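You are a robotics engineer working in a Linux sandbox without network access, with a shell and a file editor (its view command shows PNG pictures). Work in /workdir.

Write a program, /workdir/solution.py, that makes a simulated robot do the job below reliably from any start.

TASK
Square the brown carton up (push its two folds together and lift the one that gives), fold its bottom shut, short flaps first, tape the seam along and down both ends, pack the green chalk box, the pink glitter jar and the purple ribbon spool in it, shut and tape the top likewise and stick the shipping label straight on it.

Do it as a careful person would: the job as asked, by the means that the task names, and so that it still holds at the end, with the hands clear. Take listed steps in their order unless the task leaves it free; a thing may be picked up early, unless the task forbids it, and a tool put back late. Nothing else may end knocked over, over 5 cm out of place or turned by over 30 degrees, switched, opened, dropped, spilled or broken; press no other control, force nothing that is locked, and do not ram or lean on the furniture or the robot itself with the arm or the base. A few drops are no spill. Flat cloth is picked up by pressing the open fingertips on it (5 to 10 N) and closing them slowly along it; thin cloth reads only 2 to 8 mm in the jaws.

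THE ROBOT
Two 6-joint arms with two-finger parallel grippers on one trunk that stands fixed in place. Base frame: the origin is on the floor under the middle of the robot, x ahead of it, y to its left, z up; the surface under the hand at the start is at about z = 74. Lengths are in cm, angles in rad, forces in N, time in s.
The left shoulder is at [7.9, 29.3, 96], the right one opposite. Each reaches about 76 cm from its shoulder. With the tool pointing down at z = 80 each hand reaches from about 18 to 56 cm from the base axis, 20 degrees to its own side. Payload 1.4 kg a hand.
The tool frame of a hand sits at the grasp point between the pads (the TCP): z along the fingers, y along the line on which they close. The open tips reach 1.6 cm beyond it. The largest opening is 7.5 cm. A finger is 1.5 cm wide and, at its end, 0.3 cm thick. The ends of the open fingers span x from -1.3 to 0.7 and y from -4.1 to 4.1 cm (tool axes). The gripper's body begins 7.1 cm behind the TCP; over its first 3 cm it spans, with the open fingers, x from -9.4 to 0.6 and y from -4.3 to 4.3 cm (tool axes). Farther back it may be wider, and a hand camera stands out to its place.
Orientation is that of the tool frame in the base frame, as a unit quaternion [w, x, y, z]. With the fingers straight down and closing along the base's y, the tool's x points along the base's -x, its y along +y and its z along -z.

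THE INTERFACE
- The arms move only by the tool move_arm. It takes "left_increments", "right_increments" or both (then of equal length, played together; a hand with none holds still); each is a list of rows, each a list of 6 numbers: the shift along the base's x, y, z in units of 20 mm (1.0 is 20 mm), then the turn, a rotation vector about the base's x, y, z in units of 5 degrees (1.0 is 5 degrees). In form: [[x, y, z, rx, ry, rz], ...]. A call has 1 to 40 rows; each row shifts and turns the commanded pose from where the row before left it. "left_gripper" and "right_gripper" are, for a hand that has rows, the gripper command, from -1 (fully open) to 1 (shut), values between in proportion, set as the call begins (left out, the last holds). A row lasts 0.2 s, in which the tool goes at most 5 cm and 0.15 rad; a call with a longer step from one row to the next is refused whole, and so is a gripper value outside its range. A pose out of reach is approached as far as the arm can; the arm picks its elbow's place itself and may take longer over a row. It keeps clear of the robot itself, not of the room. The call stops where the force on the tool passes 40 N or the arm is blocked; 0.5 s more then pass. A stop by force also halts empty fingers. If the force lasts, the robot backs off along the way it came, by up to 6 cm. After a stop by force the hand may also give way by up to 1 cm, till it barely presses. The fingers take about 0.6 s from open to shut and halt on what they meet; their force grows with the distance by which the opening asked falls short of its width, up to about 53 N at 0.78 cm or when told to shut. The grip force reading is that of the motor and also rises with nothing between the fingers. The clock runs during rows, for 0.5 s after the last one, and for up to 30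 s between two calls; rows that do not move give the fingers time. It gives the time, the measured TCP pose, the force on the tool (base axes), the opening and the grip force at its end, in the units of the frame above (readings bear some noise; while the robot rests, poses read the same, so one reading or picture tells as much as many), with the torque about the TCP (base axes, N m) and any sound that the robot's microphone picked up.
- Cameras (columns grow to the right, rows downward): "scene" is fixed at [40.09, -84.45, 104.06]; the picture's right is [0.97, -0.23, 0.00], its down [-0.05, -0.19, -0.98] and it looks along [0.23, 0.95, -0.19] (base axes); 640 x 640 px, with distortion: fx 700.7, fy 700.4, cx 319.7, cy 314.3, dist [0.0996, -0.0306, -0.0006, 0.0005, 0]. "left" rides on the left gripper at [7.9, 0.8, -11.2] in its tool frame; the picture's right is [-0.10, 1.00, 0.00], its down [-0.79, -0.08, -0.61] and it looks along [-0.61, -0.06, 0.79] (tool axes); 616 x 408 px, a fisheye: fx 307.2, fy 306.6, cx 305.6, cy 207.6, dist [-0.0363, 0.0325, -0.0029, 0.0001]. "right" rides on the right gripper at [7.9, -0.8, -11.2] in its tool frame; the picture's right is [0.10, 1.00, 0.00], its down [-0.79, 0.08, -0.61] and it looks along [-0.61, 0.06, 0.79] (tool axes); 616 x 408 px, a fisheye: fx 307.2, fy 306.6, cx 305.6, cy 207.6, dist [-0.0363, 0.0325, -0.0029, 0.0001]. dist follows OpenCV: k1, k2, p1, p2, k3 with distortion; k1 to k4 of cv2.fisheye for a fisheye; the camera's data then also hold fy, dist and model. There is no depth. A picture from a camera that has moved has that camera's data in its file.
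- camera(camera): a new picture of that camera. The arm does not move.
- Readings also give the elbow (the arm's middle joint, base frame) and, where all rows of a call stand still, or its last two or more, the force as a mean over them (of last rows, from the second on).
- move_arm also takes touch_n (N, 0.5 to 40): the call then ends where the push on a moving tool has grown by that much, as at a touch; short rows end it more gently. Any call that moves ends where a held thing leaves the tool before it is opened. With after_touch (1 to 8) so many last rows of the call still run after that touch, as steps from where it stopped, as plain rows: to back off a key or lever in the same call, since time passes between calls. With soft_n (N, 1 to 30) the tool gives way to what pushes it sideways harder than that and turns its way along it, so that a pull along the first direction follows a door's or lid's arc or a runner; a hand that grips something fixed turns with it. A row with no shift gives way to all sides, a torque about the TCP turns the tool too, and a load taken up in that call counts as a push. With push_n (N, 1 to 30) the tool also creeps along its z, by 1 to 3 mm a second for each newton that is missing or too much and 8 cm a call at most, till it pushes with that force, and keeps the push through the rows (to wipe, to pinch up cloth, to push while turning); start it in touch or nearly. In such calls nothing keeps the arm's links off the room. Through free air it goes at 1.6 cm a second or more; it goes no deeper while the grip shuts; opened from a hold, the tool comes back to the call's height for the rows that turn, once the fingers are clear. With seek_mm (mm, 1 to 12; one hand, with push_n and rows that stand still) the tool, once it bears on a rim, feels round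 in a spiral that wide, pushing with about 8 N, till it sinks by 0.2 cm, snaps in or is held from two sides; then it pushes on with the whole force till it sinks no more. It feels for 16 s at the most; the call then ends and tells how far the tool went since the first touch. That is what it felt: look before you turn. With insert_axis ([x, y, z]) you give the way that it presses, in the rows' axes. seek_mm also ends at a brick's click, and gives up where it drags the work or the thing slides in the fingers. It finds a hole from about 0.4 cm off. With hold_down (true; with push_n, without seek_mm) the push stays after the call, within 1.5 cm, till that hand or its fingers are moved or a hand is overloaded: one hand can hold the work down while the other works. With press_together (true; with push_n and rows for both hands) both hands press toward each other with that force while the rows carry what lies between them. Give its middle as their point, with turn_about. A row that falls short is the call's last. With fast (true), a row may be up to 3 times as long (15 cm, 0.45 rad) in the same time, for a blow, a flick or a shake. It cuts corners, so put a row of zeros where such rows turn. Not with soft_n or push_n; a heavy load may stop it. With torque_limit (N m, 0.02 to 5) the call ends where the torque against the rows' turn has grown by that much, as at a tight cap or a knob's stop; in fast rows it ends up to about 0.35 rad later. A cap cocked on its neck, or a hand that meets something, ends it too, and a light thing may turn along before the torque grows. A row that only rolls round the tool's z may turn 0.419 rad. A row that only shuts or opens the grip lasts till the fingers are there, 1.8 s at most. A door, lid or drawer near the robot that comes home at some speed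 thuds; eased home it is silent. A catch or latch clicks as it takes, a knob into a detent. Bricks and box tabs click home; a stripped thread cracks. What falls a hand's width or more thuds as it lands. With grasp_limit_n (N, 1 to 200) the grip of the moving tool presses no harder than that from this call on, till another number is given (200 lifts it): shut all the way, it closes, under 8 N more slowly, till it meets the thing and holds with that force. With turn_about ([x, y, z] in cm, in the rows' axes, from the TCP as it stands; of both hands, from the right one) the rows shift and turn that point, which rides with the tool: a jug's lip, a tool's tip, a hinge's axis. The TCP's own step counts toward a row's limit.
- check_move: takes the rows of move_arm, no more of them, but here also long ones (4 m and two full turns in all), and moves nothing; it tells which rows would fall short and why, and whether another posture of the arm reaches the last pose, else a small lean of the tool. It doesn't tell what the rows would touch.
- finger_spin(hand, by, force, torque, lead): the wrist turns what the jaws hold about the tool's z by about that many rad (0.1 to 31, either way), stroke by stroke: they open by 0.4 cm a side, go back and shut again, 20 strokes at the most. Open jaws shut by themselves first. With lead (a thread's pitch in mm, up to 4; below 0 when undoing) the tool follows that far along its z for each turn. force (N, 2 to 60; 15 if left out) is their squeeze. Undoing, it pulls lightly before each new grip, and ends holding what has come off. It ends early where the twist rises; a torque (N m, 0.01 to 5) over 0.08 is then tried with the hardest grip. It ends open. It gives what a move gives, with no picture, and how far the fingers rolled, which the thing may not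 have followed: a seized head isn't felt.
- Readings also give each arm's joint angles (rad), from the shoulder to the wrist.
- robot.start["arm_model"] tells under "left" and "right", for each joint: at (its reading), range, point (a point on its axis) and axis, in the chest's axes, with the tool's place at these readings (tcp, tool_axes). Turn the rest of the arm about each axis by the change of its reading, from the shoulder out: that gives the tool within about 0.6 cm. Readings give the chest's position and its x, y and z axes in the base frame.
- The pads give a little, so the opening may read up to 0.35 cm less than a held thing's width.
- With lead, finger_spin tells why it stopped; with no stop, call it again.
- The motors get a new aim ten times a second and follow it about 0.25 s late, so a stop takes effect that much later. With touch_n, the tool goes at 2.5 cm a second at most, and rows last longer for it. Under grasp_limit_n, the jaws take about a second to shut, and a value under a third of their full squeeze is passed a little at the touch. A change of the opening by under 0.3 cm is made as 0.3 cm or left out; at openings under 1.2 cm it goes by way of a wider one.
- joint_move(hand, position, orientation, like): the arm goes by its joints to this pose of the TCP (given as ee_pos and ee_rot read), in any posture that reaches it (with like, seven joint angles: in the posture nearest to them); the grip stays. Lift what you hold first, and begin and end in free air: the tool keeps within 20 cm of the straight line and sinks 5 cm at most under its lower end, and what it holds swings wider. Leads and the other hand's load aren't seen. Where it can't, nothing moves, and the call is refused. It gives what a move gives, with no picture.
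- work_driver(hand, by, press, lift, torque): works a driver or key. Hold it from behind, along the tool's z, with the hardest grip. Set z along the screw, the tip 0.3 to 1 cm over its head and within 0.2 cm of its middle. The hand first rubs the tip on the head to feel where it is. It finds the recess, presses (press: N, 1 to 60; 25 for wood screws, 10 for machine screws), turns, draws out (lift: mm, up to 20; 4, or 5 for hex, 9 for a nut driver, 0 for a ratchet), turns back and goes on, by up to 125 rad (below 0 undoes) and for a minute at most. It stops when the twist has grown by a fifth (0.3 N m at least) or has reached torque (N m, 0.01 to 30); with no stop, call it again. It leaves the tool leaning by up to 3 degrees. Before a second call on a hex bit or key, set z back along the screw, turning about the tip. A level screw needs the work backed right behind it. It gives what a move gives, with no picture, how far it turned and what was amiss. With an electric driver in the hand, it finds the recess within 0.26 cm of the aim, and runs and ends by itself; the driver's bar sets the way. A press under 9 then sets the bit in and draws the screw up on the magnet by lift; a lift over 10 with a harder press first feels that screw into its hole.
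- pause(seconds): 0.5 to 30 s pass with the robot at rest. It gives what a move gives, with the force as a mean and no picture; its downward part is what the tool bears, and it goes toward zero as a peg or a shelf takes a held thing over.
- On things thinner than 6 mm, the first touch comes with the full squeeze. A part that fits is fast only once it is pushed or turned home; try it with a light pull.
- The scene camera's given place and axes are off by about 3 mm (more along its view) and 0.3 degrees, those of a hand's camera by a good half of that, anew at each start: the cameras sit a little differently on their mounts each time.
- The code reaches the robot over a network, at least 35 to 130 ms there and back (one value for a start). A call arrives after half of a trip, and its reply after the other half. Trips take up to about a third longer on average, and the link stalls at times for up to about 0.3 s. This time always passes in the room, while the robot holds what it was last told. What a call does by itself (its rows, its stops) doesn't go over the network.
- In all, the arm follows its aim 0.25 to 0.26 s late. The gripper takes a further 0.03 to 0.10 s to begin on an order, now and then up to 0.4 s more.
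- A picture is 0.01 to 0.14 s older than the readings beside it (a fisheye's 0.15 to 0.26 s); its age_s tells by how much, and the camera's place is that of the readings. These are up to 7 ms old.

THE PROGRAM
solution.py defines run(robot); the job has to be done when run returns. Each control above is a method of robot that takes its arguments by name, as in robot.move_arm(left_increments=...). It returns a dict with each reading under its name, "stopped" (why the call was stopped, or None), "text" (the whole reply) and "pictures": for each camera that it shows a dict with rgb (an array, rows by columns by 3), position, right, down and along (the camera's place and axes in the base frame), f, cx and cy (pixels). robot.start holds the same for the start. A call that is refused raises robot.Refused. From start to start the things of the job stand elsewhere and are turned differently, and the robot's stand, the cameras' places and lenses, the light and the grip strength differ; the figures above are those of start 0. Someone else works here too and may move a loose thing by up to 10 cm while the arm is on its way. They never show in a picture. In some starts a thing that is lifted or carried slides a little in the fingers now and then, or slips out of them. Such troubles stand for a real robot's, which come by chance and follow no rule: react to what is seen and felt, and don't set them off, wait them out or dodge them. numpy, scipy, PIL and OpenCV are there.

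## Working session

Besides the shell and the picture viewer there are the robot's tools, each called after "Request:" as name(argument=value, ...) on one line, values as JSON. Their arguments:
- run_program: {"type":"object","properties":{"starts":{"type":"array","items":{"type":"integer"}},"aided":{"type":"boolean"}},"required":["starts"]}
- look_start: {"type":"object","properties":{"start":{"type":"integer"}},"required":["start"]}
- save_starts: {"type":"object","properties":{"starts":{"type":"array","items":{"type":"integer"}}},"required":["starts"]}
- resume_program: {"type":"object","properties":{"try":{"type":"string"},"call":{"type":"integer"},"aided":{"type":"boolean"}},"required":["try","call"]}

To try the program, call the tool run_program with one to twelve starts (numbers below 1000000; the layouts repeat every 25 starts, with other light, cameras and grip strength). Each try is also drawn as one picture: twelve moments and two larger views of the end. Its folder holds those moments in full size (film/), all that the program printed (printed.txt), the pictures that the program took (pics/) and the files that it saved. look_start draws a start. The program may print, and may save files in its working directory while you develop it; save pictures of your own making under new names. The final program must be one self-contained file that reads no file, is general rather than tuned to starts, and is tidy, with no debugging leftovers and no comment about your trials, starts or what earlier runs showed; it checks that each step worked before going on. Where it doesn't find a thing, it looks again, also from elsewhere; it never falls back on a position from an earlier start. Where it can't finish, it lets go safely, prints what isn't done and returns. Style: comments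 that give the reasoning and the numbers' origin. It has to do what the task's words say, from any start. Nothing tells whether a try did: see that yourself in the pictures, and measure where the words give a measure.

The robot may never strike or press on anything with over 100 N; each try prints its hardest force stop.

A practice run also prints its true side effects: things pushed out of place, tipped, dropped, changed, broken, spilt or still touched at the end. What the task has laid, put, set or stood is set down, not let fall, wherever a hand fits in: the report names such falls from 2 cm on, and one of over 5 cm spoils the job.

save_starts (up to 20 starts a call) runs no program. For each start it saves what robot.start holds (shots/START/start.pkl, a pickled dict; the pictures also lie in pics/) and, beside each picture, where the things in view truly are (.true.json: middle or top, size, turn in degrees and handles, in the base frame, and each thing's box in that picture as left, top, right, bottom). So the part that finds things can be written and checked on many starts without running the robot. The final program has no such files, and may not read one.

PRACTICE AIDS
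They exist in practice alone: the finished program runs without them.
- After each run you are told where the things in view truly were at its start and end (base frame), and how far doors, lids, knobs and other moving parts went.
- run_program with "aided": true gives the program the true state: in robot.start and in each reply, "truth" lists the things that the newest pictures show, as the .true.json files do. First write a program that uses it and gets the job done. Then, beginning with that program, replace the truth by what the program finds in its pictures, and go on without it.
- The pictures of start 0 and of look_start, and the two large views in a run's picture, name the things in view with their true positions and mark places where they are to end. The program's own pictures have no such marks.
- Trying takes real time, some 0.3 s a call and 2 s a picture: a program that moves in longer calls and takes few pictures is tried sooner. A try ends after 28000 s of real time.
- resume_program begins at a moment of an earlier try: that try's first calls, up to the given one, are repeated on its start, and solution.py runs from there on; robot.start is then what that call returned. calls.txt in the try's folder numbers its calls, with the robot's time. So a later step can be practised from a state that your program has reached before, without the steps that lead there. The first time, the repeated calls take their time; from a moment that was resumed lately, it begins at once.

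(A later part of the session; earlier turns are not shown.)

Request:
run_program(starts=[200,201,202,203,204,205,206,207,208,209,210,211])

```text
start 200: the program ran to its end; ended at 940 s after 439 calls; force stops 0; side effects: none; picture: runs/114_start200/film.png
truly, at the start (base frame, cm): brown carton middle [55.9, -9.8, 74.2], turned -179.0 degrees; green chalk box middle [38.4, 12.1, 75.2], turned -21.0 degrees; brown carton inside top [55.8, -5.4, 81.3], turned -179.0 degrees; pink glitter jar middle [42.3, 25.2, 75.8], turned -174.0 degrees; purple ribbon spool middle [49.7, 12.1, 75.4], turned 71.0 degrees; shipping label middle [58.8, 17.5, 81.5], turned -90.0 degrees; brown carton right wall middle [38.9, -10.3, 74.4], turned to 2.0 degrees (shut 90.0, open 0.0); brown carton back wall middle [41.9, -10.2, 75.1], turned to 178.0 degrees (shut 90.0, open 0.0); brown carton right top flap middle [39.1, -18.5, 74.4], turned to -0.0 degrees (shut 90.0, open 0.0); brown carton back top flap middle [42.1, -18.8, 75.1], turned to 0.0 degrees (shut 90.0, open 0.0); brown carton right bottom flap middle [38.7, -2.0, 74.4], turned to -0.0 degrees (shut 90.0, open 0.0); brown carton back bottom flap middle [41.7, -1.6, 75.1], turned to 0.0 degrees (shut 90.0, open 0.0); label feeder middle [62.1, 17.5, 77.7], turned -90.0 degrees; brown carton front top flap middle [56.1, -18.5, 74.2], turned to 0.0 degrees (shut 90.0, open 0.0); brown carton front bottom flap middle [55.7, -1.2, 74.2], turned to 0.0 degrees (shut 90.0, open 0.0); brown carton left wall middle [58.9, -9.8, 74.8], turned to 2.0 degrees (shut 90.0, open 0.0)
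truly, at the end (base frame, cm): brown carton middle [39.5, -22.1, 88.5], turned -59.0 degrees; green chalk box middle [33.4, 31.1, 75.2], turned -2.0 degrees; brown carton inside top [43.3, -19.8, 81.4], turned -59.0 degrees; pink glitter jar middle [41.2, 18.2, 75.8], turned -173.0 degrees; purple ribbon spool middle [39.3, 38.8, 75.4], turned 111.0 degrees; shipping label middle [58.8, 17.5, 81.5], turned -90.0 degrees; brown carton right top flap middle [37.8, -35.2, 81.4], turned to -0.1 degrees (shut 90.0, open 0.0); brown carton front top flap middle [32.1, -26.6, 88.5], turned to 1.2 degrees (shut 90.0, open 0.0); brown carton right wall middle [44.8, -30.9, 81.4], turned to 89.0 degrees (shut 90.0, open 0.0); blue tape gun middle [51.4, -50.3, 76.9], turned 10.0 degrees; brown carton back top flap middle [32.2, -26.8, 74.2], turned to 0.9 degrees (shut 90.0, open 0.0); brown carton left top flap middle [27.2, -17.8, 81.3], turned to 0.0 degrees (shut 90.0, open 0.0); brown carton right bottom flap middle [47.0, -25.4, 81.3], turned to 89.9 degrees (shut 90.0, open 0.0); brown carton front bottom flap middle [43.8, -19.5, 85.0], turned to 90.3 degrees (shut 90.0, open 0.0); brown carton back wall middle [39.6, -22.3, 74.2], turned to 91.0 degrees (shut 90.0, open 0.0); brown carton back bottom flap middle [43.9, -19.7, 77.7], turned to 90.2 degrees (shut 90.0, open 0.0)
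truly, parts that move: brown carton right wall turns from 90 (shut) to 0 (open) degrees: 2 at the start, 2 to 92.3 on the way, 89 at the end; brown carton back wall turns from 90 (shut) to 0 (open) degrees: 178 at the start, 45 to 178 on the way, 91 at the end; brown carton right top flap turns from 90 (shut) to 0 (open) degrees: -0 at the start, -0.1 to -0 on the way, -0.1 at the end; brown carton back top flap turns from 90 (shut) to 0 (open) degrees: 0 at the start, -1 to 2.3 on the way, 0.9 at the end; brown carton right bottom flap turns from 90 (shut) to 0 (open) degrees: -0 at the start, -0 to 142.3 on the way, 89.9 at the end; brown carton back bottom flap turns from 90 (shut) to 0 (open) degrees: 0 at the start, -12.3 to 90.3 on the way, 90.2 at the end; brown carton front top flap turns from 90 (shut) to 0 (open) degrees: 0 at the start, 0 to 3.3 on the way, 1.2 at the end; brown carton front bottom flap turns from 90 (shut) to 0 (open) degrees: 0 at the start, -1.7 to 90.3 on the way, 90.3 at the end
Could not square the carton: the carton has been moved
Could not square the carton: the carton has been moved
Could not turn it over: no hand can stand the carton up
Could not turn it over: no hand can stand the carton up
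Could not turn it over: no hand can stand the carton up
Could not turn it over: no hand can stand the carton up
Not done: turn it over, pack it, fold its top, tape its top, stick the label on

start 201: the program ran to its end; ended at 1467 s after 729 calls; force stops 0; side effects: none; picture: runs/114_start201/film.png
truly, at the start (base frame, cm): brown carton middle [47.9, -21.1, 74.2], turned 11.0 degrees; green chalk box middle [39.3, -4.0, 75.2], turned 11.0 degrees; brown carton inside top [48.8, -25.5, 81.3], turned 11.0 degrees; pink glitter jar middle [45.7, 5.6, 75.8], turned -141.0 degrees; purple ribbon spool middle [58.4, 2.0, 75.4], turned 102.0 degrees; shipping label middle [65.2, 20.3, 81.5], turned -55.0 degrees; brown carton left wall middle [45.0, -21.7, 74.8], turned to 2.0 degrees (shut 90.0, open 0.0); brown carton left bottom flap middle [46.5, -29.8, 74.8], turned to 0.0 degrees (shut 90.0, open 0.0); brown carton left top flap middle [43.4, -13.6, 74.8], turned to 0.0 degrees (shut 90.0, open 0.0); brown carton front bottom flap middle [49.6, -29.6, 74.2], turned to 0.0 degrees (shut 90.0, open 0.0); brown carton front top flap middle [46.3, -12.6, 74.2], turned to 0.0 degrees (shut 90.0, open 0.0); brown carton back wall middle [61.7, -18.5, 75.1], turned to 178.0 degrees (shut 90.0, open 0.0); blue tape gun middle [57.7, -40.3, 76.9], turned 12.0 degrees; brown carton back bottom flap middle [63.3, -27.0, 75.1], turned to 0.0 degrees (shut 90.0, open 0.0); brown carton back top flap middle [60.1, -10.0, 75.1], turned to 0.0 degrees (shut 90.0, open 0.0); brown carton right top flap middle [63.1, -9.8, 74.4], turned to -0.0 degrees (shut 90.0, open 0.0)
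truly, at the end (base frame, cm): brown carton middle [56.6, -9.1, 79.2], turned -42.0 degrees; shipping label middle [49.6, -16.9, 84.5], turned -133.0 degrees; blue tape gun middle [56.9, -40.7, 76.9], turned 14.0 degrees; brown carton back wall middle [47.0, -19.8, 79.2], turned to 90.6 degrees (shut 90.0, open 0.0); brown carton back top flap middle [49.4, -17.1, 84.3], turned to 90.1 degrees (shut 90.0, open 0.0)
truly, parts that move: brown carton left wall turns from 90 (shut) to 0 (open) degrees: 2 at the start, 2 to 135 on the way, 89.4 at the end; brown carton left bottom flap turns from 90 (shut) to 0 (open) degrees: 0 at the start, 0 to 146.4 on the way, 89.7 at the end; brown carton left top flap turns from 90 (shut) to 0 (open) degrees: 0 at the start, 0 to 146.8 on the way, 89.9 at the end; brown carton front bottom flap turns from 90 (shut) to 0 (open) degrees: 0 at the start, -1.6 to 90.3 on the way, 90 at the end; brown carton front top flap turns from 90 (shut) to 0 (open) degrees: 0 at the start, -0.2 to 90.3 on the way, 90.2 at the end; brown carton back wall turns from 90 (shut) to 0 (open) degrees: 178 at the start, 45 to 178 on the way, 90.6 at the end; brown carton back bottom flap turns from 90 (shut) to 0 (open) degrees: 0 at the start, -14.9 to 90.3 on the way, 90 at the end; brown carton back top flap turns from 90 (shut) to 0 (open) degrees: 0 at the start, -5.1 to 90.3 on the way, 90.1 at the end
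Could not pack it: row 14 (row 14: joint 4 at its end (1 is at the shoulder); short by 1.0 cm and 0.0 rad)
The carton is packed, taped and labelled.

start 202: the program ran to its end; ended at 1280 s after 650 calls; force stops 0; side effects: none; picture: runs/114_start202/film.png
truly, at the start (base frame, cm): brown carton middle [49.3, -11.9, 74.2], turned -75.0 degrees; green chalk box middle [66.6, 2.2, 75.2], turned -16.0 degrees; brown carton inside top [45.0, -13.0, 81.3], turned -75.0 degrees; pink glitter jar middle [49.8, 10.0, 75.8], turned 68.0 degrees; purple ribbon spool middle [52.7, 22.7, 75.4], turned -170.0 degrees; shipping label middle [67.0, 14.9, 81.5], turned -87.0 degrees; brown carton left bottom flap middle [40.6, -11.1, 74.8], turned to 0.0 degrees (shut 90.0, open 0.0); brown carton front bottom flap middle [41.0, -14.1, 74.2], turned to 0.0 degrees (shut 90.0, open 0.0); brown carton left wall middle [48.5, -8.9, 74.8], turned to 2.0 degrees (shut 90.0, open 0.0); brown carton back bottom flap middle [44.7, -27.6, 75.1], turned to 0.0 degrees (shut 90.0, open 0.0); brown carton right bottom flap middle [45.9, -30.4, 74.4], turned to -0.0 degrees (shut 90.0, open 0.0); brown carton back wall middle [53.0, -25.3, 75.1], turned to 178.0 degrees (shut 90.0, open 0.0); brown carton left top flap middle [56.5, -6.8, 74.8], turned to 0.0 degrees (shut 90.0, open 0.0); brown carton front top flap middle [57.7, -9.6, 74.2], turned to 0.0 degrees (shut 90.0, open 0.0); brown carton right wall middle [53.8, -28.3, 74.4], turned to 2.0 degrees (shut 90.0, open 0.0); brown carton back top flap middle [61.4, -23.1, 75.1], turned to 0.0 degrees (shut 90.0, open 0.0)
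truly, at the end (base frame, cm): brown carton middle [57.0, -9.9, 79.2], turned -47.0 degrees; shipping label middle [49.3, -17.3, 84.5], turned -139.0 degrees; brown carton back wall middle [46.5, -19.8, 79.2], turned to 90.2 degrees (shut 90.0, open 0.0); brown carton back top flap middle [49.1, -17.3, 84.3], turned to 90.1 degrees (shut 90.0, open 0.0)
truly, parts that move: brown carton left bottom flap turns from 90 (shut) to 0 (open) degrees: 0 at the start, 0 to 145.3 on the way, 89.7 at the end; brown carton front bottom flap turns from 90 (shut) to 0 (open) degrees: 0 at the start, -1.4 to 90.3 on the way, 90 at the end; brown carton left wall turns from 90 (shut) to 0 (open) degrees: 2 at the start, 2 to 135 on the way, 89.8 at the end; brown carton back bottom flap turns from 90 (shut) to 0 (open) degrees: 0 at the start, -12.7 to 90 on the way, 90 at the end; brown carton right bottom flap turns from 90 (shut) to 0 (open) degrees: -0 at the start, -0 to 137.5 on the way, 89.7 at the end; brown carton back wall turns from 90 (shut) to 0 (open) degrees: 178 at the start, 45 to 178 on the way, 90.2 at the end; brown carton left top flap turns from 90 (shut) to 0 (open) degrees: 0 at the start, 0 to 146.4 on the way, 89.8 at the end; brown carton front top flap turns from 90 (shut) to 0 (open) degrees: 0 at the start, 0 to 89.6 on the way, 89.6 at the end
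The carton is packed, taped and labelled.

start 203: the program ran to its end; ended at 1240 s after 625 calls; force stops 0; side effects: none; picture: runs/114_start203/film.png
truly, at the start (base frame, cm): brown carton middle [41.6, -13.3, 74.2], turned -56.0 degrees; green chalk box middle [45.4, 30.8, 75.2], turned 19.0 degrees; brown carton inside top [37.9, -15.9, 81.3], turned -56.0 degrees; pink glitter jar middle [52.0, 6.7, 75.8], turned -33.0 degrees; purple ribbon spool middle [39.3, 5.1, 75.4], turned -56.0 degrees; shipping label middle [60.6, 17.9, 81.5], turned -83.0 degrees; brown carton left bottom flap middle [33.1, -15.5, 74.8], turned to 0.0 degrees (shut 90.0, open 0.0); brown carton front bottom flap middle [34.5, -18.2, 74.2], turned to 0.0 degrees (shut 90.0, open 0.0); brown carton left wall middle [39.9, -10.9, 74.8], turned to 2.0 degrees (shut 90.0, open 0.0); brown carton back bottom flap middle [42.4, -29.8, 75.1], turned to 0.0 degrees (shut 90.0, open 0.0); brown carton left top flap middle [46.7, -6.2, 74.8], turned to 0.0 degrees (shut 90.0, open 0.0); brown carton back wall middle [49.5, -24.9, 75.1], turned to 178.0 degrees (shut 90.0, open 0.0); brown carton front top flap middle [48.7, -8.5, 74.2], turned to 0.0 degrees (shut 90.0, open 0.0); brown carton right bottom flap middle [44.4, -32.0, 74.4], turned to -0.0 degrees (shut 90.0, open 0.0); brown carton right wall middle [51.2, -27.4, 74.4], turned to 2.0 degrees (shut 90.0, open 0.0); brown carton back top flap middle [56.6, -20.0, 75.1], turned to 0.0 degrees (shut 90.0, open 0.0)
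truly, at the end (base frame, cm): brown carton middle [53.6, -7.9, 79.2], turned -44.0 degrees; shipping label middle [46.3, -15.1, 84.5], turned -135.0 degrees; blue tape gun middle [54.1, -50.4, 76.9], turned 30.0 degrees; brown carton back wall middle [43.7, -18.3, 79.2], turned to 90.9 degrees (shut 90.0, open 0.0); brown carton back top flap middle [46.2, -15.8, 84.3], turned to 90.1 degrees (shut 90.0, open 0.0)
truly, parts that move: brown carton left bottom flap turns from 90 (shut) to 0 (open) degrees: 0 at the start, 0 to 146.7 on the way, 89.7 at the end; brown carton front bottom flap turns from 90 (shut) to 0 (open) degrees: 0 at the start, -1.5 to 90.3 on the way, 90 at the end; brown carton left wall turns from 90 (shut) to 0 (open) degrees: 2 at the start, 2 to 135 on the way, 89.1 at the end; brown carton back bottom flap turns from 90 (shut) to 0 (open) degrees: 0 at the start, -16.8 to 90.3 on the way, 90 at the end; brown carton left top flap turns from 90 (shut) to 0 (open) degrees: 0 at the start, 0 to 145.9 on the way, 89.9 at the end; brown carton back wall turns from 90 (shut) to 0 (open) degrees: 178 at the start, 45 to 178 on the way, 90.9 at the end; brown carton front top flap turns from 90 (shut) to 0 (open) degrees: 0 at the start, 0 to 90.3 on the way, 90.2 at the end; brown carton right bottom flap turns from 90 (shut) to 0 (open) degrees: -0 at the start, -0 to 142.5 on the way, 89.7 at the end
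The carton is packed, taped and labelled.

start 204: the program ran to its end; ended at 1324 s after 656 calls; force stops 0; side effects: none; picture: runs/114_start204/film.png
truly, at the start (base frame, cm): green chalk box middle [51.5, 4.0, 75.2], turned -89.0 degrees; brown carton inside top [40.2, -10.9, 81.3], turned -110.0 degrees; pink glitter jar middle [28.8, 22.2, 75.8], turned 65.0 degrees; purple ribbon spool middle [59.9, 6.8, 75.4], turned -165.0 degrees; shipping label middle [53.8, 17.5, 81.5], turned -90.0 degrees; brown carton back bottom flap middle [31.5, -22.7, 75.1], turned to 0.0 degrees (shut 90.0, open 0.0); brown carton front bottom flap middle [36.2, -9.5, 74.2], turned to 0.0 degrees (shut 90.0, open 0.0); brown carton left bottom flap middle [37.6, -6.8, 74.8], turned to 0.0 degrees (shut 90.0, open 0.0); brown carton right bottom flap middle [30.9, -25.7, 74.4], turned to -0.0 degrees (shut 90.0, open 0.0); brown carton back wall middle [39.6, -25.6, 75.1], turned to 178.0 degrees (shut 90.0, open 0.0); brown carton left wall middle [45.4, -9.6, 74.8], turned to 2.0 degrees (shut 90.0, open 0.0); brown carton right wall middle [38.6, -28.5, 74.4], turned to 2.0 degrees (shut 90.0, open 0.0); brown carton back top flap middle [47.8, -28.5, 75.1], turned to 0.0 degrees (shut 90.0, open 0.0); brown carton left top flap middle [53.1, -12.4, 74.8], turned to 0.0 degrees (shut 90.0, open 0.0); brown carton front top flap middle [52.5, -15.3, 74.2], turned to 0.0 degrees (shut 90.0, open 0.0); brown carton right top flap middle [46.4, -31.2, 74.4], turned to -0.0 degrees (shut 90.0, open 0.0)
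truly, at the end (base frame, cm): brown carton middle [53.9, -11.2, 79.2], turned -46.0 degrees; shipping label middle [46.8, -17.9, 84.5], turned -137.0 degrees; blue tape gun middle [46.7, -50.1, 76.9], turned 10.0 degrees; brown carton back wall middle [43.6, -21.2, 79.2], turned to 90.7 degrees (shut 90.0, open 0.0); brown carton back top flap middle [46.2, -18.8, 84.3], turned to 90.2 degrees (shut 90.0, open 0.0)
truly, parts that move: brown carton back bottom flap turns from 90 (shut) to 0 (open) degrees: 0 at the start, -15.3 to 90.3 on the way, 90 at the end; brown carton front bottom flap turns from 90 (shut) to 0 (open) degrees: 0 at the start, -2.6 to 90.3 on the way, 90 at the end; brown carton left bottom flap turns from 90 (shut) to 0 (open) degrees: 0 at the start, 0 to 146.8 on the way, 89.7 at the end; brown carton right bottom flap turns from 90 (shut) to 0 (open) degrees: -0 at the start, -0 to 143.2 on the way, 89.7 at the end; brown carton back wall turns from 90 (shut) to 0 (open) degrees: 178 at the start, 45 to 178 on the way, 90.7 at the end; brown carton left wall turns from 90 (shut) to 0 (open) degrees: 2 at the start, 2 to 135 on the way, 89.3 at the end; brown carton right wall turns from 90 (shut) to 0 (open) degrees: 2 at the start, 2 to 92.4 on the way, 89.3 at the end; brown carton back top flap turns from 90 (shut) to 0 (open) degrees: 0 at the start, -1.5 to 90.3 on the way, 90.2 at the end
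The carton is packed, taped and labelled.

start 205: the program ran to its end; ended at 1517 s after 772 calls; force stops 0; side effects: none; picture: runs/114_start205/film.png
truly, at the start (base frame, cm): brown carton middle [47.5, -24.0, 74.2], turned -59.0 degrees; green chalk box middle [44.2, 6.1, 75.2], turned -108.0 degrees; brown carton inside top [43.7, -26.3, 81.3], turned -59.0 degrees; pink glitter jar middle [60.5, 11.6, 75.8], turned -144.0 degrees; purple ribbon spool middle [59.3, -3.6, 75.4], turned -135.0 degrees; shipping label middle [70.4, 0.3, 81.5], turned -68.0 degrees; brown carton left bottom flap middle [38.9, -25.7, 74.8], turned to 0.0 degrees (shut 90.0, open 0.0); brown carton front bottom flap middle [40.1, -28.4, 74.2], turned to 0.0 degrees (shut 90.0, open 0.0); brown carton left wall middle [46.0, -21.4, 74.8], turned to 2.0 degrees (shut 90.0, open 0.0); brown carton left top flap middle [53.0, -17.2, 74.8], turned to 0.0 degrees (shut 90.0, open 0.0); brown carton back bottom flap middle [47.3, -40.4, 75.1], turned to 0.0 degrees (shut 90.0, open 0.0); brown carton front top flap middle [54.9, -19.6, 74.2], turned to 0.0 degrees (shut 90.0, open 0.0); brown carton back wall middle [54.7, -36.0, 75.1], turned to 178.0 degrees (shut 90.0, open 0.0); brown carton right bottom flap middle [49.2, -42.8, 74.4], turned to -0.0 degrees (shut 90.0, open 0.0); brown carton back top flap middle [62.1, -31.6, 75.1], turned to 0.0 degrees (shut 90.0, open 0.0)
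truly, at the end (base frame, cm): brown carton middle [55.8, -12.1, 79.2], turned -43.0 degrees; shipping label middle [48.9, -19.8, 84.5], turned -136.0 degrees; brown carton back wall middle [46.4, -22.9, 79.2], turned to 92.2 degrees (shut 90.0, open 0.0); blue tape gun middle [59.3, -58.4, 76.9], turned 24.0 degrees; brown carton back top flap middle [48.8, -20.3, 84.3], turned to 90.2 degrees (shut 90.0, open 0.0)
truly, parts that move: brown carton left bottom flap turns from 90 (shut) to 0 (open) degrees: 0 at the start, -0.8 to 147.2 on the way, 89.7 at the end; brown carton front bottom flap turns from 90 (shut) to 0 (open) degrees: 0 at the start, -3.4 to 90.3 on the way, 90 at the end; brown carton left wall turns from 90 (shut) to 0 (open) degrees: 2 at the start, 2 to 135 on the way, 87.8 at the end; brown carton left top flap turns from 90 (shut) to 0 (open) degrees: 0 at the start, -0.2 to 146.6 on the way, 89.9 at the end; brown carton back bottom flap turns from 90 (shut) to 0 (open) degrees: 0 at the start, -17.8 to 90.3 on the way, 90 at the end; brown carton front top flap turns from 90 (shut) to 0 (open) degrees: 0 at the start, 0 to 90.3 on the way, 90.2 at the end; brown carton back wall turns from 90 (shut) to 0 (open) degrees: 178 at the start, 45 to 178 on the way, 92.2 at the end; brown carton right bottom flap turns from 90 (shut) to 0 (open) degrees: -0 at the start, -0 to 147.4 on the way, 89.7 at the end
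The carton is packed, taped and labelled.

start 206: the program ran to its end; ended at 1474 s after 717 calls; force stops 0; side effects: none; picture: runs/114_start206/film.png
truly, at the start (base frame, cm): brown carton middle [46.2, -15.0, 74.2], turned -60.0 degrees; green chalk box middle [31.3, 0.6, 75.2], turned -85.0 degrees; brown carton inside top [42.4, -17.3, 81.3], turned -60.0 degrees; pink glitter jar middle [44.8, 2.6, 75.8], turned -121.0 degrees; purple ribbon spool middle [38.6, 14.2, 75.4], turned -69.0 degrees; shipping label middle [48.5, 21.2, 81.5], turned -107.0 degrees; brown carton left bottom flap middle [37.6, -16.6, 74.8], turned to 0.0 degrees (shut 90.0, open 0.0); brown carton front bottom flap middle [38.8, -19.4, 74.2], turned to 0.0 degrees (shut 90.0, open 0.0); label feeder middle [51.7, 20.2, 77.7], turned -107.0 degrees; brown carton left wall middle [44.7, -12.4, 74.8], turned to 2.0 degrees (shut 90.0, open 0.0); brown carton left top flap middle [51.8, -8.2, 74.8], turned to 0.0 degrees (shut 90.0, open 0.0); brown carton back bottom flap middle [45.9, -31.4, 75.1], turned to 0.0 degrees (shut 90.0, open 0.0); brown carton front top flap middle [53.7, -10.6, 74.2], turned to 0.0 degrees (shut 90.0, open 0.0); brown carton right bottom flap middle [47.8, -33.8, 74.4], turned to -0.0 degrees (shut 90.0, open 0.0); brown carton back wall middle [53.3, -27.1, 75.1], turned to 178.0 degrees (shut 90.0, open 0.0); brown carton back top flap middle [60.8, -22.7, 75.1], turned to 0.0 degrees (shut 90.0, open 0.0)
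truly, at the end (base frame, cm): brown carton middle [53.9, -9.2, 79.2], turned -39.0 degrees; shipping label middle [47.1, -17.1, 84.5], turned -130.0 degrees; blue tape gun middle [49.2, -50.6, 76.9], turned 25.0 degrees; brown carton back wall middle [44.9, -20.4, 79.2], turned to 90.3 degrees (shut 90.0, open 0.0); brown carton back top flap middle [47.1, -17.6, 84.3], turned to 90.1 degrees (shut 90.0, open 0.0)
truly, parts that move: brown carton left bottom flap turns from 90 (shut) to 0 (open) degrees: 0 at the start, 0 to 89.9 on the way, 89.7 at the end; brown carton front bottom flap turns from 90 (shut) to 0 (open) degrees: 0 at the start, 0 to 90.2 on the way, 90 at the end; brown carton left wall turns from 90 (shut) to 0 (open) degrees: 2 at the start, 2 to 89.8 on the way, 89.7 at the end; brown carton left top flap turns from 90 (shut) to 0 (open) degrees: 0 at the start, 0 to 145.2 on the way, 89.7 at the end; brown carton back bottom flap turns from 90 (shut) to 0 (open) degrees: 0 at the start, 0 to 90 on the way, 90 at the end; brown carton front top flap turns from 90 (shut) to 0 (open) degrees: 0 at the start, 0 to 90.2 on the way, 90.1 at the end; brown carton right bottom flap turns from 90 (shut) to 0 (open) degrees: -0 at the start, -0 to 89.8 on the way, 89.7 at the end; brown carton back wall turns from 90 (shut) to 0 (open) degrees: 178 at the start, 90.2 to 178 on the way, 90.3 at the end
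Could not make room: stopped in row 5 (left hand): the held thing left the tool; the commanded pose is now the measured one
The carton is packed, taped and labelled.

start 207: the program ran to its end; ended at 1389 s after 709 calls; force stops 0; side effects: none; picture: runs/114_start207/film.png
truly, at the start (base frame, cm): brown carton middle [48.0, -12.6, 74.2], turned -67.0 degrees; green chalk box middle [42.2, 16.0, 75.2], turned 45.0 degrees; brown carton inside top [43.9, -14.3, 81.3], turned -67.0 degrees; pink glitter jar middle [42.6, 3.4, 75.8], turned 72.0 degrees; purple ribbon spool middle [55.1, 34.9, 75.4], turned -176.0 degrees; shipping label middle [62.6, 18.6, 81.5], turned -54.0 degrees; brown carton left bottom flap middle [39.3, -13.0, 74.8], turned to 0.0 degrees (shut 90.0, open 0.0); brown carton front bottom flap middle [40.1, -15.9, 74.2], turned to 0.0 degrees (shut 90.0, open 0.0); brown carton back bottom flap middle [45.4, -28.9, 75.1], turned to 0.0 degrees (shut 90.0, open 0.0); brown carton left wall middle [46.9, -9.8, 74.8], turned to 2.0 degrees (shut 90.0, open 0.0); brown carton right bottom flap middle [47.0, -31.5, 74.4], turned to -0.0 degrees (shut 90.0, open 0.0); brown carton back wall middle [53.4, -25.5, 75.1], turned to 178.0 degrees (shut 90.0, open 0.0); brown carton right wall middle [54.6, -28.3, 74.4], turned to 2.0 degrees (shut 90.0, open 0.0); brown carton left top flap middle [54.5, -6.7, 74.8], turned to 0.0 degrees (shut 90.0, open 0.0); brown carton front top flap middle [56.0, -9.3, 74.2], turned to 0.0 degrees (shut 90.0, open 0.0); brown carton back top flap middle [61.4, -22.2, 75.1], turned to 0.0 degrees (shut 90.0, open 0.0)
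truly, at the end (base frame, cm): brown carton middle [56.2, -10.0, 79.2], turned -43.0 degrees; shipping label middle [49.5, -17.2, 84.5], turned -132.0 degrees; brown carton back wall middle [46.5, -20.6, 79.2], turned to 90.6 degrees (shut 90.0, open 0.0); brown carton back top flap middle [48.9, -18.0, 84.3], turned to 90.2 degrees (shut 90.0, open 0.0)
truly, parts that move: brown carton left bottom flap turns from 90 (shut) to 0 (open) degrees: 0 at the start, 0 to 146 on the way, 89.7 at the end; brown carton front bottom flap turns from 90 (shut) to 0 (open) degrees: 0 at the start, -1.5 to 90.3 on the way, 90 at the end; brown carton back bottom flap turns from 90 (shut) to 0 (open) degrees: 0 at the start, -12.4 to 90.3 on the way, 90 at the end; brown carton left wall turns from 90 (shut) to 0 (open) degrees: 2 at the start, 2 to 135 on the way, 89.4 at the end; brown carton right bottom flap turns from 90 (shut) to 0 (open) degrees: -0 at the start, -0.1 to 137.5 on the way, 89.7 at the end; brown carton back wall turns from 90 (shut) to 0 (open) degrees: 178 at the start, 45 to 178 on the way, 90.6 at the end; brown carton right wall turns from 90 (shut) to 0 (open) degrees: 2 at the start, 2 to 135 on the way, 89.4 at the end; brown carton left top flap turns from 90 (shut) to 0 (open) degrees: 0 at the start, 0 to 145.4 on the way, 89.9 at the end
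The carton is packed, taped and labelled.

start 208: the program ran to its end; ended at 1343 s after 650 calls; force stops 0; side effects: none; picture: runs/114_start208/film.png
truly, at the start (base frame, cm): brown carton middle [47.0, -15.0, 74.2], turned -90.0 degrees; green chalk box middle [43.2, 24.5, 75.2], turned 86.0 degrees; brown carton inside top [42.5, -15.0, 81.3], turned -90.0 degrees; pink glitter jar middle [36.2, 15.4, 75.8], turned -156.0 degrees; purple ribbon spool middle [64.9, 1.5, 75.4], turned -24.0 degrees; shipping label middle [58.8, 12.5, 81.5], turned -90.0 degrees; brown carton left bottom flap middle [38.8, -12.0, 74.8], turned to 0.0 degrees (shut 90.0, open 0.0); brown carton front bottom flap middle [38.4, -15.0, 74.2], turned to 0.0 degrees (shut 90.0, open 0.0); brown carton left wall middle [47.0, -12.0, 74.8], turned to 2.0 degrees (shut 90.0, open 0.0); brown carton back bottom flap middle [38.4, -29.0, 75.1], turned to 0.0 degrees (shut 90.0, open 0.0); brown carton right bottom flap middle [38.8, -32.0, 74.4], turned to -0.0 degrees (shut 90.0, open 0.0); brown carton back wall middle [47.0, -29.0, 75.1], turned to 178.0 degrees (shut 90.0, open 0.0); brown carton left top flap middle [55.2, -12.0, 74.8], turned to 0.0 degrees (shut 90.0, open 0.0); brown carton front top flap middle [55.6, -15.0, 74.2], turned to 0.0 degrees (shut 90.0, open 0.0); brown carton right wall middle [47.0, -32.0, 74.4], turned to 2.0 degrees (shut 90.0, open 0.0); brown carton back top flap middle [55.6, -29.0, 75.1], turned to 0.0 degrees (shut 90.0, open 0.0)
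truly, at the end (base frame, cm): brown carton middle [53.5, -8.6, 79.2], turned -44.0 degrees; shipping label middle [46.1, -15.6, 84.5], turned -135.0 degrees; blue tape gun middle [51.5, -55.1, 76.9], turned 10.0 degrees; brown carton back wall middle [43.7, -19.1, 79.2], turned to 90.9 degrees (shut 90.0, open 0.0); brown carton back top flap middle [46.2, -16.5, 84.3], turned to 90.1 degrees (shut 90.0, open 0.0)
truly, parts that move: brown carton left bottom flap turns from 90 (shut) to 0 (open) degrees: 0 at the start, 0 to 146.3 on the way, 89.7 at the end; brown carton front bottom flap turns from 90 (shut) to 0 (open) degrees: 0 at the start, -1.5 to 90.3 on the way, 90 at the end; brown carton left wall turns from 90 (shut) to 0 (open) degrees: 2 at the start, 2 to 135 on the way, 89.1 at the end; brown carton back bottom flap turns from 90 (shut) to 0 (open) degrees: 0 at the start, -21.7 to 90.3 on the way, 90 at the end; brown carton right bottom flap turns from 90 (shut) to 0 (open) degrees: -0 at the start, -0 to 140.5 on the way, 89.7 at the end; brown carton back wall turns from 90 (shut) to 0 (open) degrees: 178 at the start, 45 to 178 on the way, 90.9 at the end; brown carton left top flap turns from 90 (shut) to 0 (open) degrees: 0 at the start, 0 to 145.9 on the way, 89.8 at the end; brown carton front top flap turns from 90 (shut) to 0 (open) degrees: 0 at the start, 0 to 89.9 on the way, 89.9 at the end
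The carton is packed, taped and labelled.

start 209: the program ran to its end; ended at 1383 s after 682 calls; force stops 0; side effects: none; picture: runs/114_start209/film.png
truly, at the start (base frame, cm): brown carton middle [50.5, -19.1, 74.2], turned -76.0 degrees; green chalk box middle [48.4, -1.4, 75.2], turned -62.0 degrees; brown carton inside top [46.2, -20.2, 81.3], turned -76.0 degrees; pink glitter jar middle [51.3, 19.7, 75.8], turned 153.0 degrees; purple ribbon spool middle [51.3, 10.7, 75.4], turned 125.0 degrees; shipping label middle [69.1, 12.0, 81.5], turned -67.0 degrees; brown carton left bottom flap middle [41.8, -18.2, 74.8], turned to 0.0 degrees (shut 90.0, open 0.0); brown carton front bottom flap middle [42.1, -21.2, 74.2], turned to 0.0 degrees (shut 90.0, open 0.0); brown carton left wall middle [49.8, -16.2, 74.8], turned to 2.0 degrees (shut 90.0, open 0.0); brown carton back bottom flap middle [45.6, -34.8, 75.1], turned to 0.0 degrees (shut 90.0, open 0.0); brown carton left top flap middle [57.8, -14.2, 74.8], turned to 0.0 degrees (shut 90.0, open 0.0); brown carton right bottom flap middle [46.7, -37.6, 74.4], turned to -0.0 degrees (shut 90.0, open 0.0); brown carton front top flap middle [58.9, -17.0, 74.2], turned to 0.0 degrees (shut 90.0, open 0.0); brown carton back wall middle [53.9, -32.7, 75.1], turned to 178.0 degrees (shut 90.0, open 0.0); brown carton right wall middle [54.7, -35.6, 74.4], turned to 2.0 degrees (shut 90.0, open 0.0); brown carton back top flap middle [62.3, -30.5, 75.1], turned to 0.0 degrees (shut 90.0, open 0.0)
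truly, at the end (base frame, cm): brown carton middle [55.2, -10.0, 79.2], turned -43.0 degrees; shipping label middle [48.1, -17.9, 84.5], turned -135.0 degrees; brown carton back wall middle [45.5, -20.5, 79.2], turned to 90.9 degrees (shut 90.0, open 0.0); brown carton back top flap middle [48.0, -17.9, 84.3], turned to 90.2 degrees (shut 90.0, open 0.0); brown carton right top flap middle [55.2, -19.8, 83.9], turned to 89.9 degrees (shut 90.0, open 0.0)
truly, parts that move: brown carton left bottom flap turns from 90 (shut) to 0 (open) degrees: 0 at the start, 0 to 145.8 on the way, 89.7 at the end; brown carton front bottom flap turns from 90 (shut) to 0 (open) degrees: 0 at the start, -1.5 to 90.3 on the way, 90 at the end; brown carton left wall turns from 90 (shut) to 0 (open) degrees: 2 at the start, 2 to 135 on the way, 89.1 at the end; brown carton back bottom flap turns from 90 (shut) to 0 (open) degrees: 0 at the start, -13.8 to 90.3 on the way, 90 at the end; brown carton left top flap turns from 90 (shut) to 0 (open) degrees: 0 at the start, 0 to 145.9 on the way, 89.9 at the end; brown carton right bottom flap turns from 90 (shut) to 0 (open) degrees: -0 at the start, -0 to 140.1 on the way, 89.7 at the end; brown carton front top flap turns from 90 (shut) to 0 (open) degrees: 0 at the start, 0 to 90.3 on the way, 90.2 at the end; brown carton back wall turns from 90 (shut) to 0 (open) degrees: 178 at the start, 45 to 178 on the way, 90.9 at the end
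The carton is packed, taped and labelled.

start 210: the program ran to its end; ended at 1290 s after 636 calls; force stops 0; side effects: none; picture: runs/114_start210/film.png
truly, at the start (base frame, cm): brown carton middle [49.2, -19.2, 74.2], turned -106.0 degrees; green chalk box middle [48.7, 8.8, 75.2], turned -13.0 degrees; brown carton inside top [44.9, -18.0, 81.3], turned -106.0 degrees; pink glitter jar middle [35.9, 12.8, 75.8], turned 70.0 degrees; purple ribbon spool middle [43.0, 20.8, 75.4], turned 109.0 degrees; shipping label middle [61.8, 13.7, 81.5], turned -65.0 degrees; brown carton left bottom flap middle [42.1, -14.0, 74.8], turned to 0.0 degrees (shut 90.0, open 0.0); brown carton front bottom flap middle [40.9, -16.8, 74.2], turned to 0.0 degrees (shut 90.0, open 0.0); brown carton back bottom flap middle [37.1, -30.3, 75.1], turned to 0.0 degrees (shut 90.0, open 0.0); brown carton left wall middle [50.1, -16.3, 74.8], turned to 2.0 degrees (shut 90.0, open 0.0); brown carton right bottom flap middle [36.6, -33.3, 74.4], turned to -0.0 degrees (shut 90.0, open 0.0); brown carton back wall middle [45.4, -32.6, 75.1], turned to 178.0 degrees (shut 90.0, open 0.0); brown carton left top flap middle [58.0, -18.6, 74.8], turned to 0.0 degrees (shut 90.0, open 0.0); brown carton front top flap middle [57.5, -21.6, 74.2], turned to 0.0 degrees (shut 90.0, open 0.0); brown carton back top flap middle [53.7, -35.0, 75.1], turned to 0.0 degrees (shut 90.0, open 0.0); label feeder middle [64.8, 15.1, 77.7], turned -65.0 degrees
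truly, at the end (base frame, cm): brown carton middle [52.7, -9.5, 79.2], turned -47.0 degrees; shipping label middle [45.4, -17.0, 84.5], turned -137.0 degrees; blue tape gun middle [50.9, -55.1, 76.9], turned 18.0 degrees; brown carton back wall middle [42.4, -19.5, 79.2], turned to 91.0 degrees (shut 90.0, open 0.0); brown carton back top flap middle [45.0, -17.0, 84.3], turned to 90.1 degrees (shut 90.0, open 0.0); brown carton right top flap middle [52.1, -19.3, 83.9], turned to 89.8 degrees (shut 90.0, open 0.0); brown carton right wall middle [54.5, -21.9, 79.2], turned to 89.0 degrees (shut 90.0, open 0.0)
truly, parts that move: brown carton left bottom flap turns from 90 (shut) to 0 (open) degrees: 0 at the start, 0 to 147.1 on the way, 89.7 at the end; brown carton front bottom flap turns from 90 (shut) to 0 (open) degrees: 0 at the start, -1.5 to 90.3 on the way, 90 at the end; brown carton back bottom flap turns from 90 (shut) to 0 (open) degrees: 0 at the start, -12.6 to 90.4 on the way, 90 at the end; brown carton left wall turns from 90 (shut) to 0 (open) degrees: 2 at the start, 2 to 135 on the way, 89 at the end; brown carton right bottom flap turns from 90 (shut) to 0 (open) degrees: -0 at the start, -0 to 144.7 on the way, 89.7 at the end; brown carton back wall turns from 90 (shut) to 0 (open) degrees: 178 at the start, 45 to 178 on the way, 91 at the end; brown carton left top flap turns from 90 (shut) to 0 (open) degrees: 0 at the start, 0 to 146.3 on the way, 89.8 at the end; brown carton front top flap turns from 90 (shut) to 0 (open) degrees: 0 at the start, 0 to 90.1 on the way, 90 at the end
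The carton is packed, taped and labelled.

start 211: the program ran to its end; ended at 1742 s after 886 calls; force stops 6, the hardest at 40 N; side effects: none; picture: runs/114_start211/film.png
truly, at the start (base frame, cm): brown carton middle [51.3, -29.6, 74.2], turned -106.0 degrees; green chalk box middle [47.2, 1.6, 75.2], turned 97.0 degrees; brown carton inside top [47.0, -28.4, 81.3], turned -106.0 degrees; pink glitter jar middle [37.7, -6.1, 75.8], turned -144.0 degrees; purple ribbon spool middle [56.2, 16.0, 75.4], turned -109.0 degrees; shipping label middle [63.7, -2.5, 81.5], turned -122.0 degrees; brown carton left bottom flap middle [44.2, -24.4, 74.8], turned to 0.0 degrees (shut 90.0, open 0.0); brown carton front bottom flap middle [43.0, -27.2, 74.2], turned to 0.0 degrees (shut 90.0, open 0.0); brown carton back bottom flap middle [39.1, -40.6, 75.1], turned to 0.0 degrees (shut 90.0, open 0.0); brown carton left wall middle [52.2, -26.7, 74.8], turned to 2.0 degrees (shut 90.0, open 0.0); brown carton right bottom flap middle [38.7, -43.6, 74.4], turned to -0.0 degrees (shut 90.0, open 0.0); brown carton back wall middle [47.4, -43.0, 75.1], turned to 178.0 degrees (shut 90.0, open 0.0); brown carton left top flap middle [60.1, -29.0, 74.8], turned to 0.0 degrees (shut 90.0, open 0.0); brown carton front top flap middle [59.6, -32.0, 74.2], turned to 0.0 degrees (shut 90.0, open 0.0); brown carton back top flap middle [55.7, -45.4, 75.1], turned to 0.0 degrees (shut 90.0, open 0.0); label feeder middle [66.5, -4.3, 77.7], turned -122.0 degrees
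truly, at the end (base frame, cm): brown carton middle [59.1, -12.7, 79.2], turned -48.0 degrees; shipping label middle [63.7, -2.5, 81.5], turned -122.0 degrees; brown carton back wall middle [48.5, -22.5, 79.2], turned to 90.6 degrees (shut 90.0, open 0.0); blue tape gun middle [60.6, -61.2, 76.9], turned 33.0 degrees; brown carton back top flap middle [51.2, -20.1, 84.3], turned to 90.3 degrees (shut 90.0, open 0.0)
truly, parts that move: brown carton left bottom flap turns from 90 (shut) to 0 (open) degrees: 0 at the start, 0 to 146.9 on the way, 89.7 at the end; brown carton front bottom flap turns from 90 (shut) to 0 (open) degrees: 0 at the start, -1.4 to 90.3 on the way, 90 at the end; brown carton back bottom flap turns from 90 (shut) to 0 (open) degrees: 0 at the start, -18.5 to 90.3 on the way, 90 at the end; brown carton left wall turns from 90 (shut) to 0 (open) degrees: 2 at the start, 2 to 134.8 on the way, 89.4 at the end; brown carton right bottom flap turns from 90 (shut) to 0 (open) degrees: -0 at the start, -0 to 139.1 on the way, 89.7 at the end; brown carton back wall turns from 90 (shut) to 0 (open) degrees: 178 at the start, 45.2 to 178 on the way, 90.6 at the end; brown carton left top flap turns from 90 (shut) to 0 (open) degrees: 0 at the start, 0 to 146.8 on the way, 90 at the end; brown carton front top flap turns from 90 (shut) to 0 (open) degrees: 0 at the start, -0.2 to 90.1 on the way, 90 at the end
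Could not turn it over: stopped in row 13 (left hand): the arm was blocked (hand on something outside); the commanded pose is now the measured one
Could not tape its top: stopped in row 3 (left hand): the force on the tool passed its limit at 40 N (the readings are from after the stop); the commanded pose is now the measured one
Could not tape its top: stopped in row 2 (left hand): the force on the tool passed its limit at 40 N (the readings are from after the stop); the commanded pose is now the measured one
Could not tape its top: stopped in row 3 (left hand): the force on the tool passed its limit at 40 N (the readings are from after the stop); the commanded pose is now the measured one
Could not tape its top: stopped in row 3 (left hand): the force on the tool passed its limit at 40 N (the readings are from after the stop); the commanded pose is now the measured one
Not done: tape its top, stick the label on
```

View /workdir/runs/114_start200/film.png

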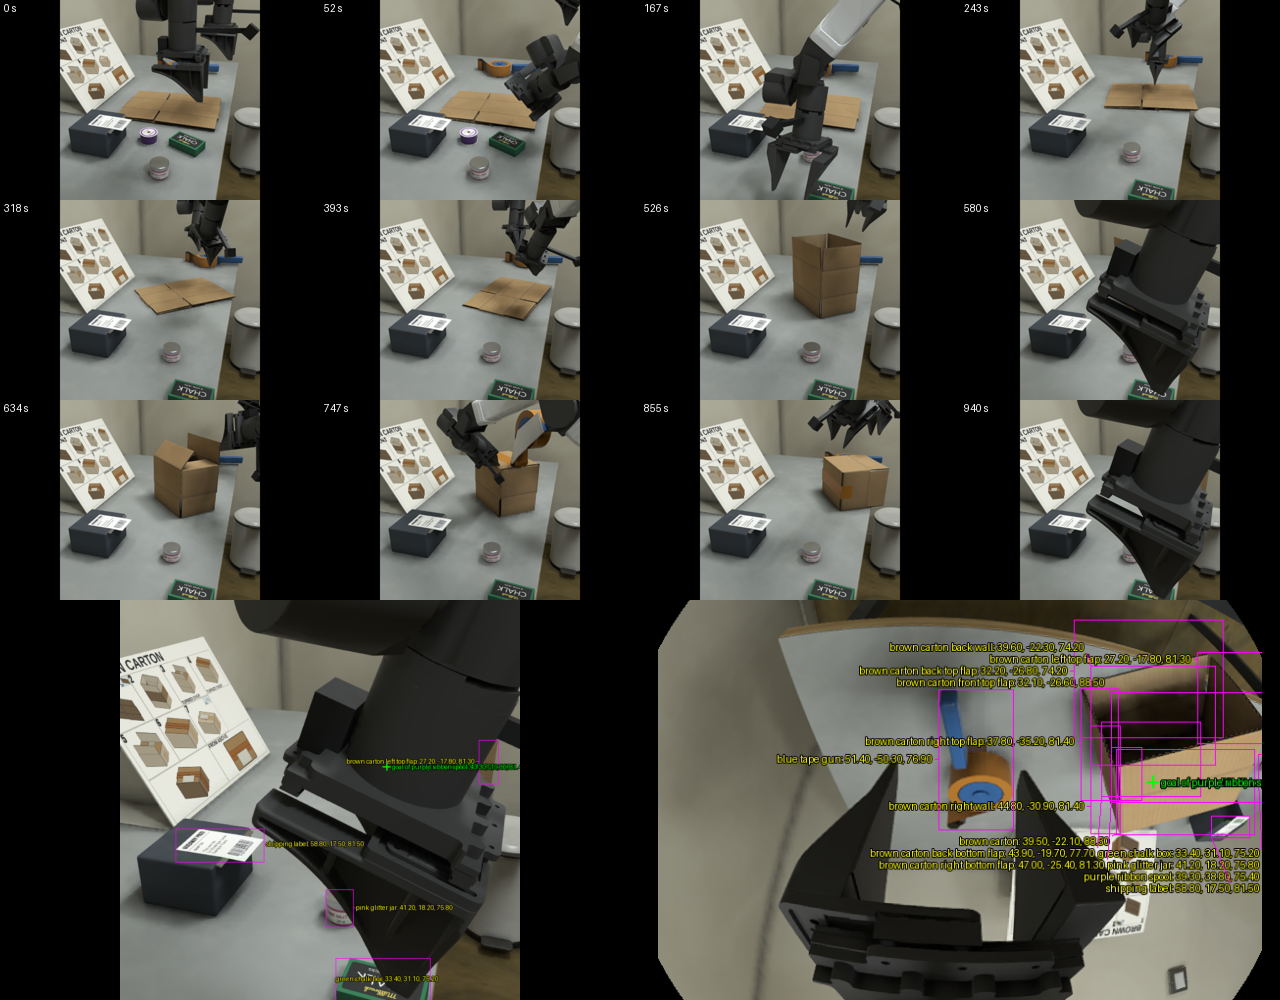

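View /workdir/runs/114_start211/film.png

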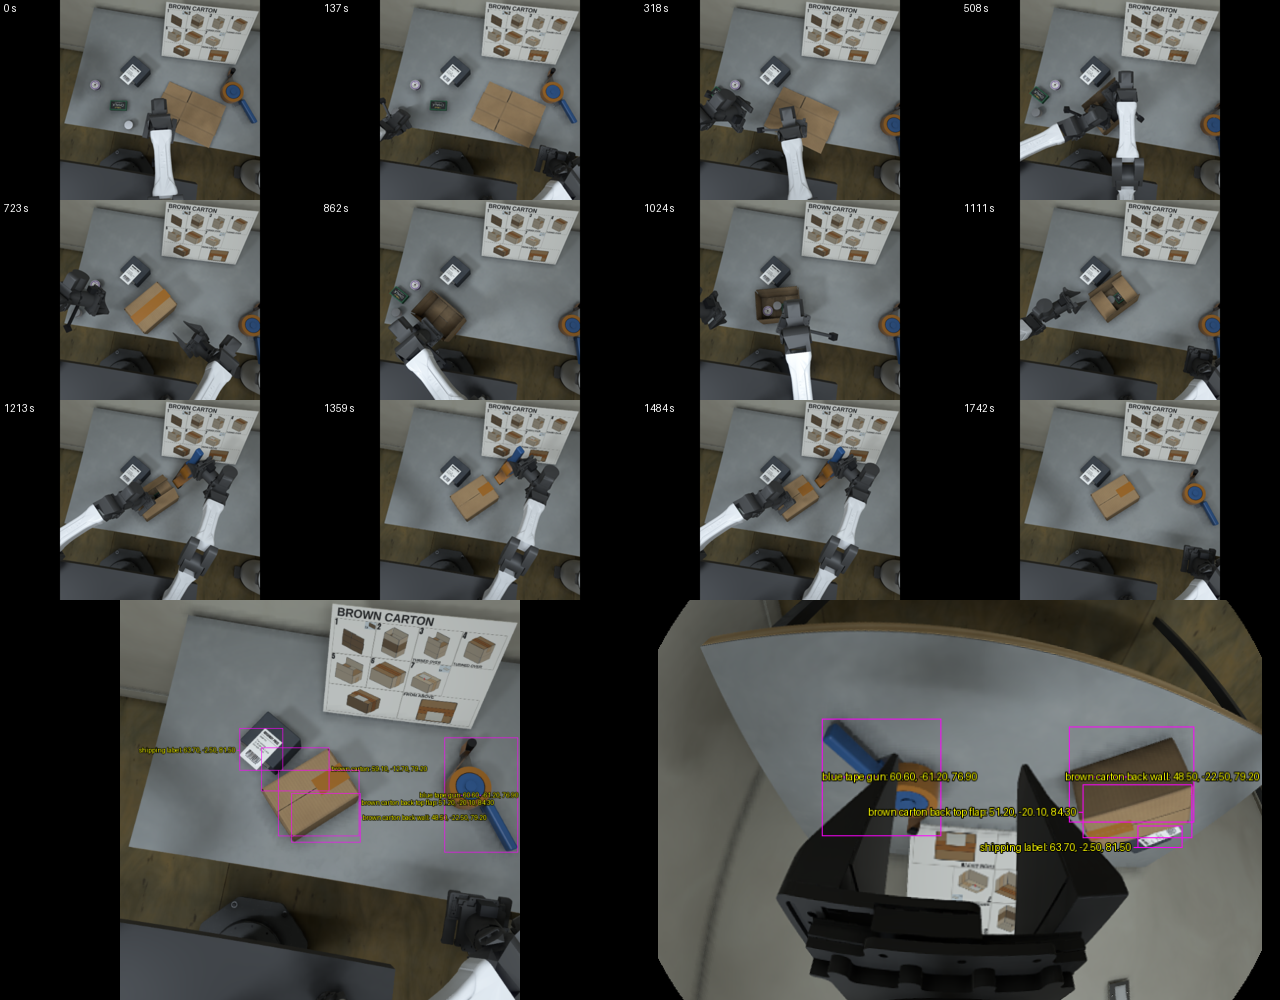

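```bash
cd /workdir; cp solution.py final_114.py; ls runs/114_start200 runs/114_start200/film; ls runs/114_start200/pics | tail -30 | tr '\n' ' '; tail -60 runs/114_start200/calls.txt | cut -c1-200
```

```text
runs/114_start200:
calls.txt
film
film.png
pics
printed.txt
solution.py

runs/114_start200/film:
00_0s.png
01_52s.png
02_167s.png
03_243s.png
04_318s.png
05_393s.png
06_526s.png
07_580s.png
08_634s.png
09_747s.png
10_855s.png
11_940s.png
425_left.json 425_left.png 427_right.json 427_right.png 428_scene.json 428_scene.png 433_left.json 433_left.png 435_right.json 435_right.png 436_scene.json 436_scene.png 441_left.json 441_left.png 443_right.json 443_right.png 444_scene.json 444_scene.png 449_right.json 449_right.png 451_right.json 451_right.png 453_right.json 453_right.png 459_right.json 459_right.png 471_right.json 471_right.png 473_right.json 473_right.png 380 823.5 s move_arm
381 826.3 s move_arm
382 826.3 s camera
383 829.9 s move_arm
384 830.0 s camera
385 830.0 s camera
386 837.6 s move_arm
387 842.3 s move_arm
388 846.5 s move_arm
389 851.8 s move_arm
390 851.9 s camera
391 854.8 s move_arm
392 854.8 s camera
393 854.9 s camera
394 857.7 s move_arm
395 862.4 s move_arm
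396 864.8 s move_arm
397 870.0 s move_arm
398 870.0 s camera
399 873.0 s move_arm
400 873.1 s camera
401 873.1 s camera
402 876.0 s move_arm
403 880.8 s move_arm
404 883.2 s move_arm
405 888.4 s move_arm
406 888.4 s camera
407 891.3 s move_arm
408 891.4 s camera
409 891.5 s camera
410 894.1 s move_arm
411 898.8 s move_arm
412 901.2 s move_arm
413 903.8 s move_arm
414 903.9 s camera
415 906.9 s move_arm
416 907.0 s camera
417 911.6 s move_arm
418 911.7 s camera
419 912.9 s move_arm
420 914.0 s move_arm
421 915.0 s move_arm
422 915.9 s move_arm
423 917.9 s move_arm
424 918.0 s camera
425 919.4 s move_arm
426 921.2 s move_arm
427 923.8 s move_arm
428 924.7 s move_arm
429 925.7 s move_arm
430 926.8 s move_arm
431 928.7 s move_arm
432 929.6 s move_arm
433 931.0 s move_arm
434 932.7 s move_arm
435 934.7 s move_arm
436 934.8 s camera
437 936.8 s move_arm
438 936.9 s camera
439 940.4 s move_arm
```

```bash
cd /workdir; ls runs/114_start200/pics/*scene.png | tail -14 | xargs -n1 basename | tr '\n' ' '; echo; sed -n 345,386p runs/114_start200/calls.txt | tr '\n' ';'; cat tools/mont.py; rm -f view/a.png; python3 tools/mont.py view/a.png 4 0.5 $(ls runs/114_start200/pics/*scene.png | tail -12 | head -8)
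```

```text
290_scene.png 293_scene.png 303_scene.png 306_scene.png 319_scene.png 322_scene.png 335_scene.png 356_scene.png 405_scene.png 408_scene.png 420_scene.png 428_scene.png 436_scene.png 444_scene.png 
345 746.9 s move_arm;346 747.9 s move_arm;347 748.9 s move_arm;348 750.8 s move_arm;349 751.7 s move_arm;350 753.2 s move_arm;351 757.6 s move_arm;352 758.4 s move_arm;353 760.4 s move_arm;354 762.6 s move_arm;355 763.7 s move_arm;356 764.9 s move_arm;357 773.8 s move_arm;358 780.8 s move_arm;359 781.8 s move_arm;360 782.7 s move_arm;361 783.7 s move_arm;362 785.6 s move_arm;363 786.4 s move_arm;364 787.8 s move_arm;365 789.5 s move_arm;366 791.7 s move_arm;367 791.7 s camera;368 796.2 s move_arm;369 796.2 s camera;370 796.3 s camera;371 801.8 s move_arm;372 804.6 s move_arm;373 804.7 s camera;374 807.2 s move_arm;375 808.4 s move_arm;376 813.4 s move_arm;377 816.5 s move_arm;378 820.7 s move_arm;379 821.9 s move_arm;380 823.5 s move_arm;381 826.3 s move_arm;382 826.3 s camera;383 829.9 s move_arm;384 830.0 s camera;385 830.0 s camera;386 837.6 s move_arm;import sys, numpy as np
from PIL import Image, ImageDraw
def mont(files, out, cols=3, scale=1.0, labels=None):
    ims=[Image.open(f).convert('RGB') if isinstance(f,str) else Image.fromarray(f) for f in files]
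    ims=[i.resize((int(i.width*scale),int(i.height*scale)),Image.LANCZOS) for i in ims]
    w=max(i.width for i in ims); h=max(i.height for i in ims)
    rows=(len(ims)+cols-1)//cols
    M=Image.new('RGB',(w*cols,h*rows))
    for k,i in enumerate(ims):
        M.paste(i,((k%cols)*w,(k//cols)*h))
        t=labels[k] if labels else (files[k][-40:] if isinstance(files[k],str) else str(k))
        ImageDraw.Draw(M).text(((k%cols)*w+3,(k//cols)*h+3),t,fill=(255,255,0))
    M.save(out)
if __name__=='__main__':
    mont(sys.argv[4:],sys.argv[1],int(sys.argv[2]),float(sys.argv[3]))
```

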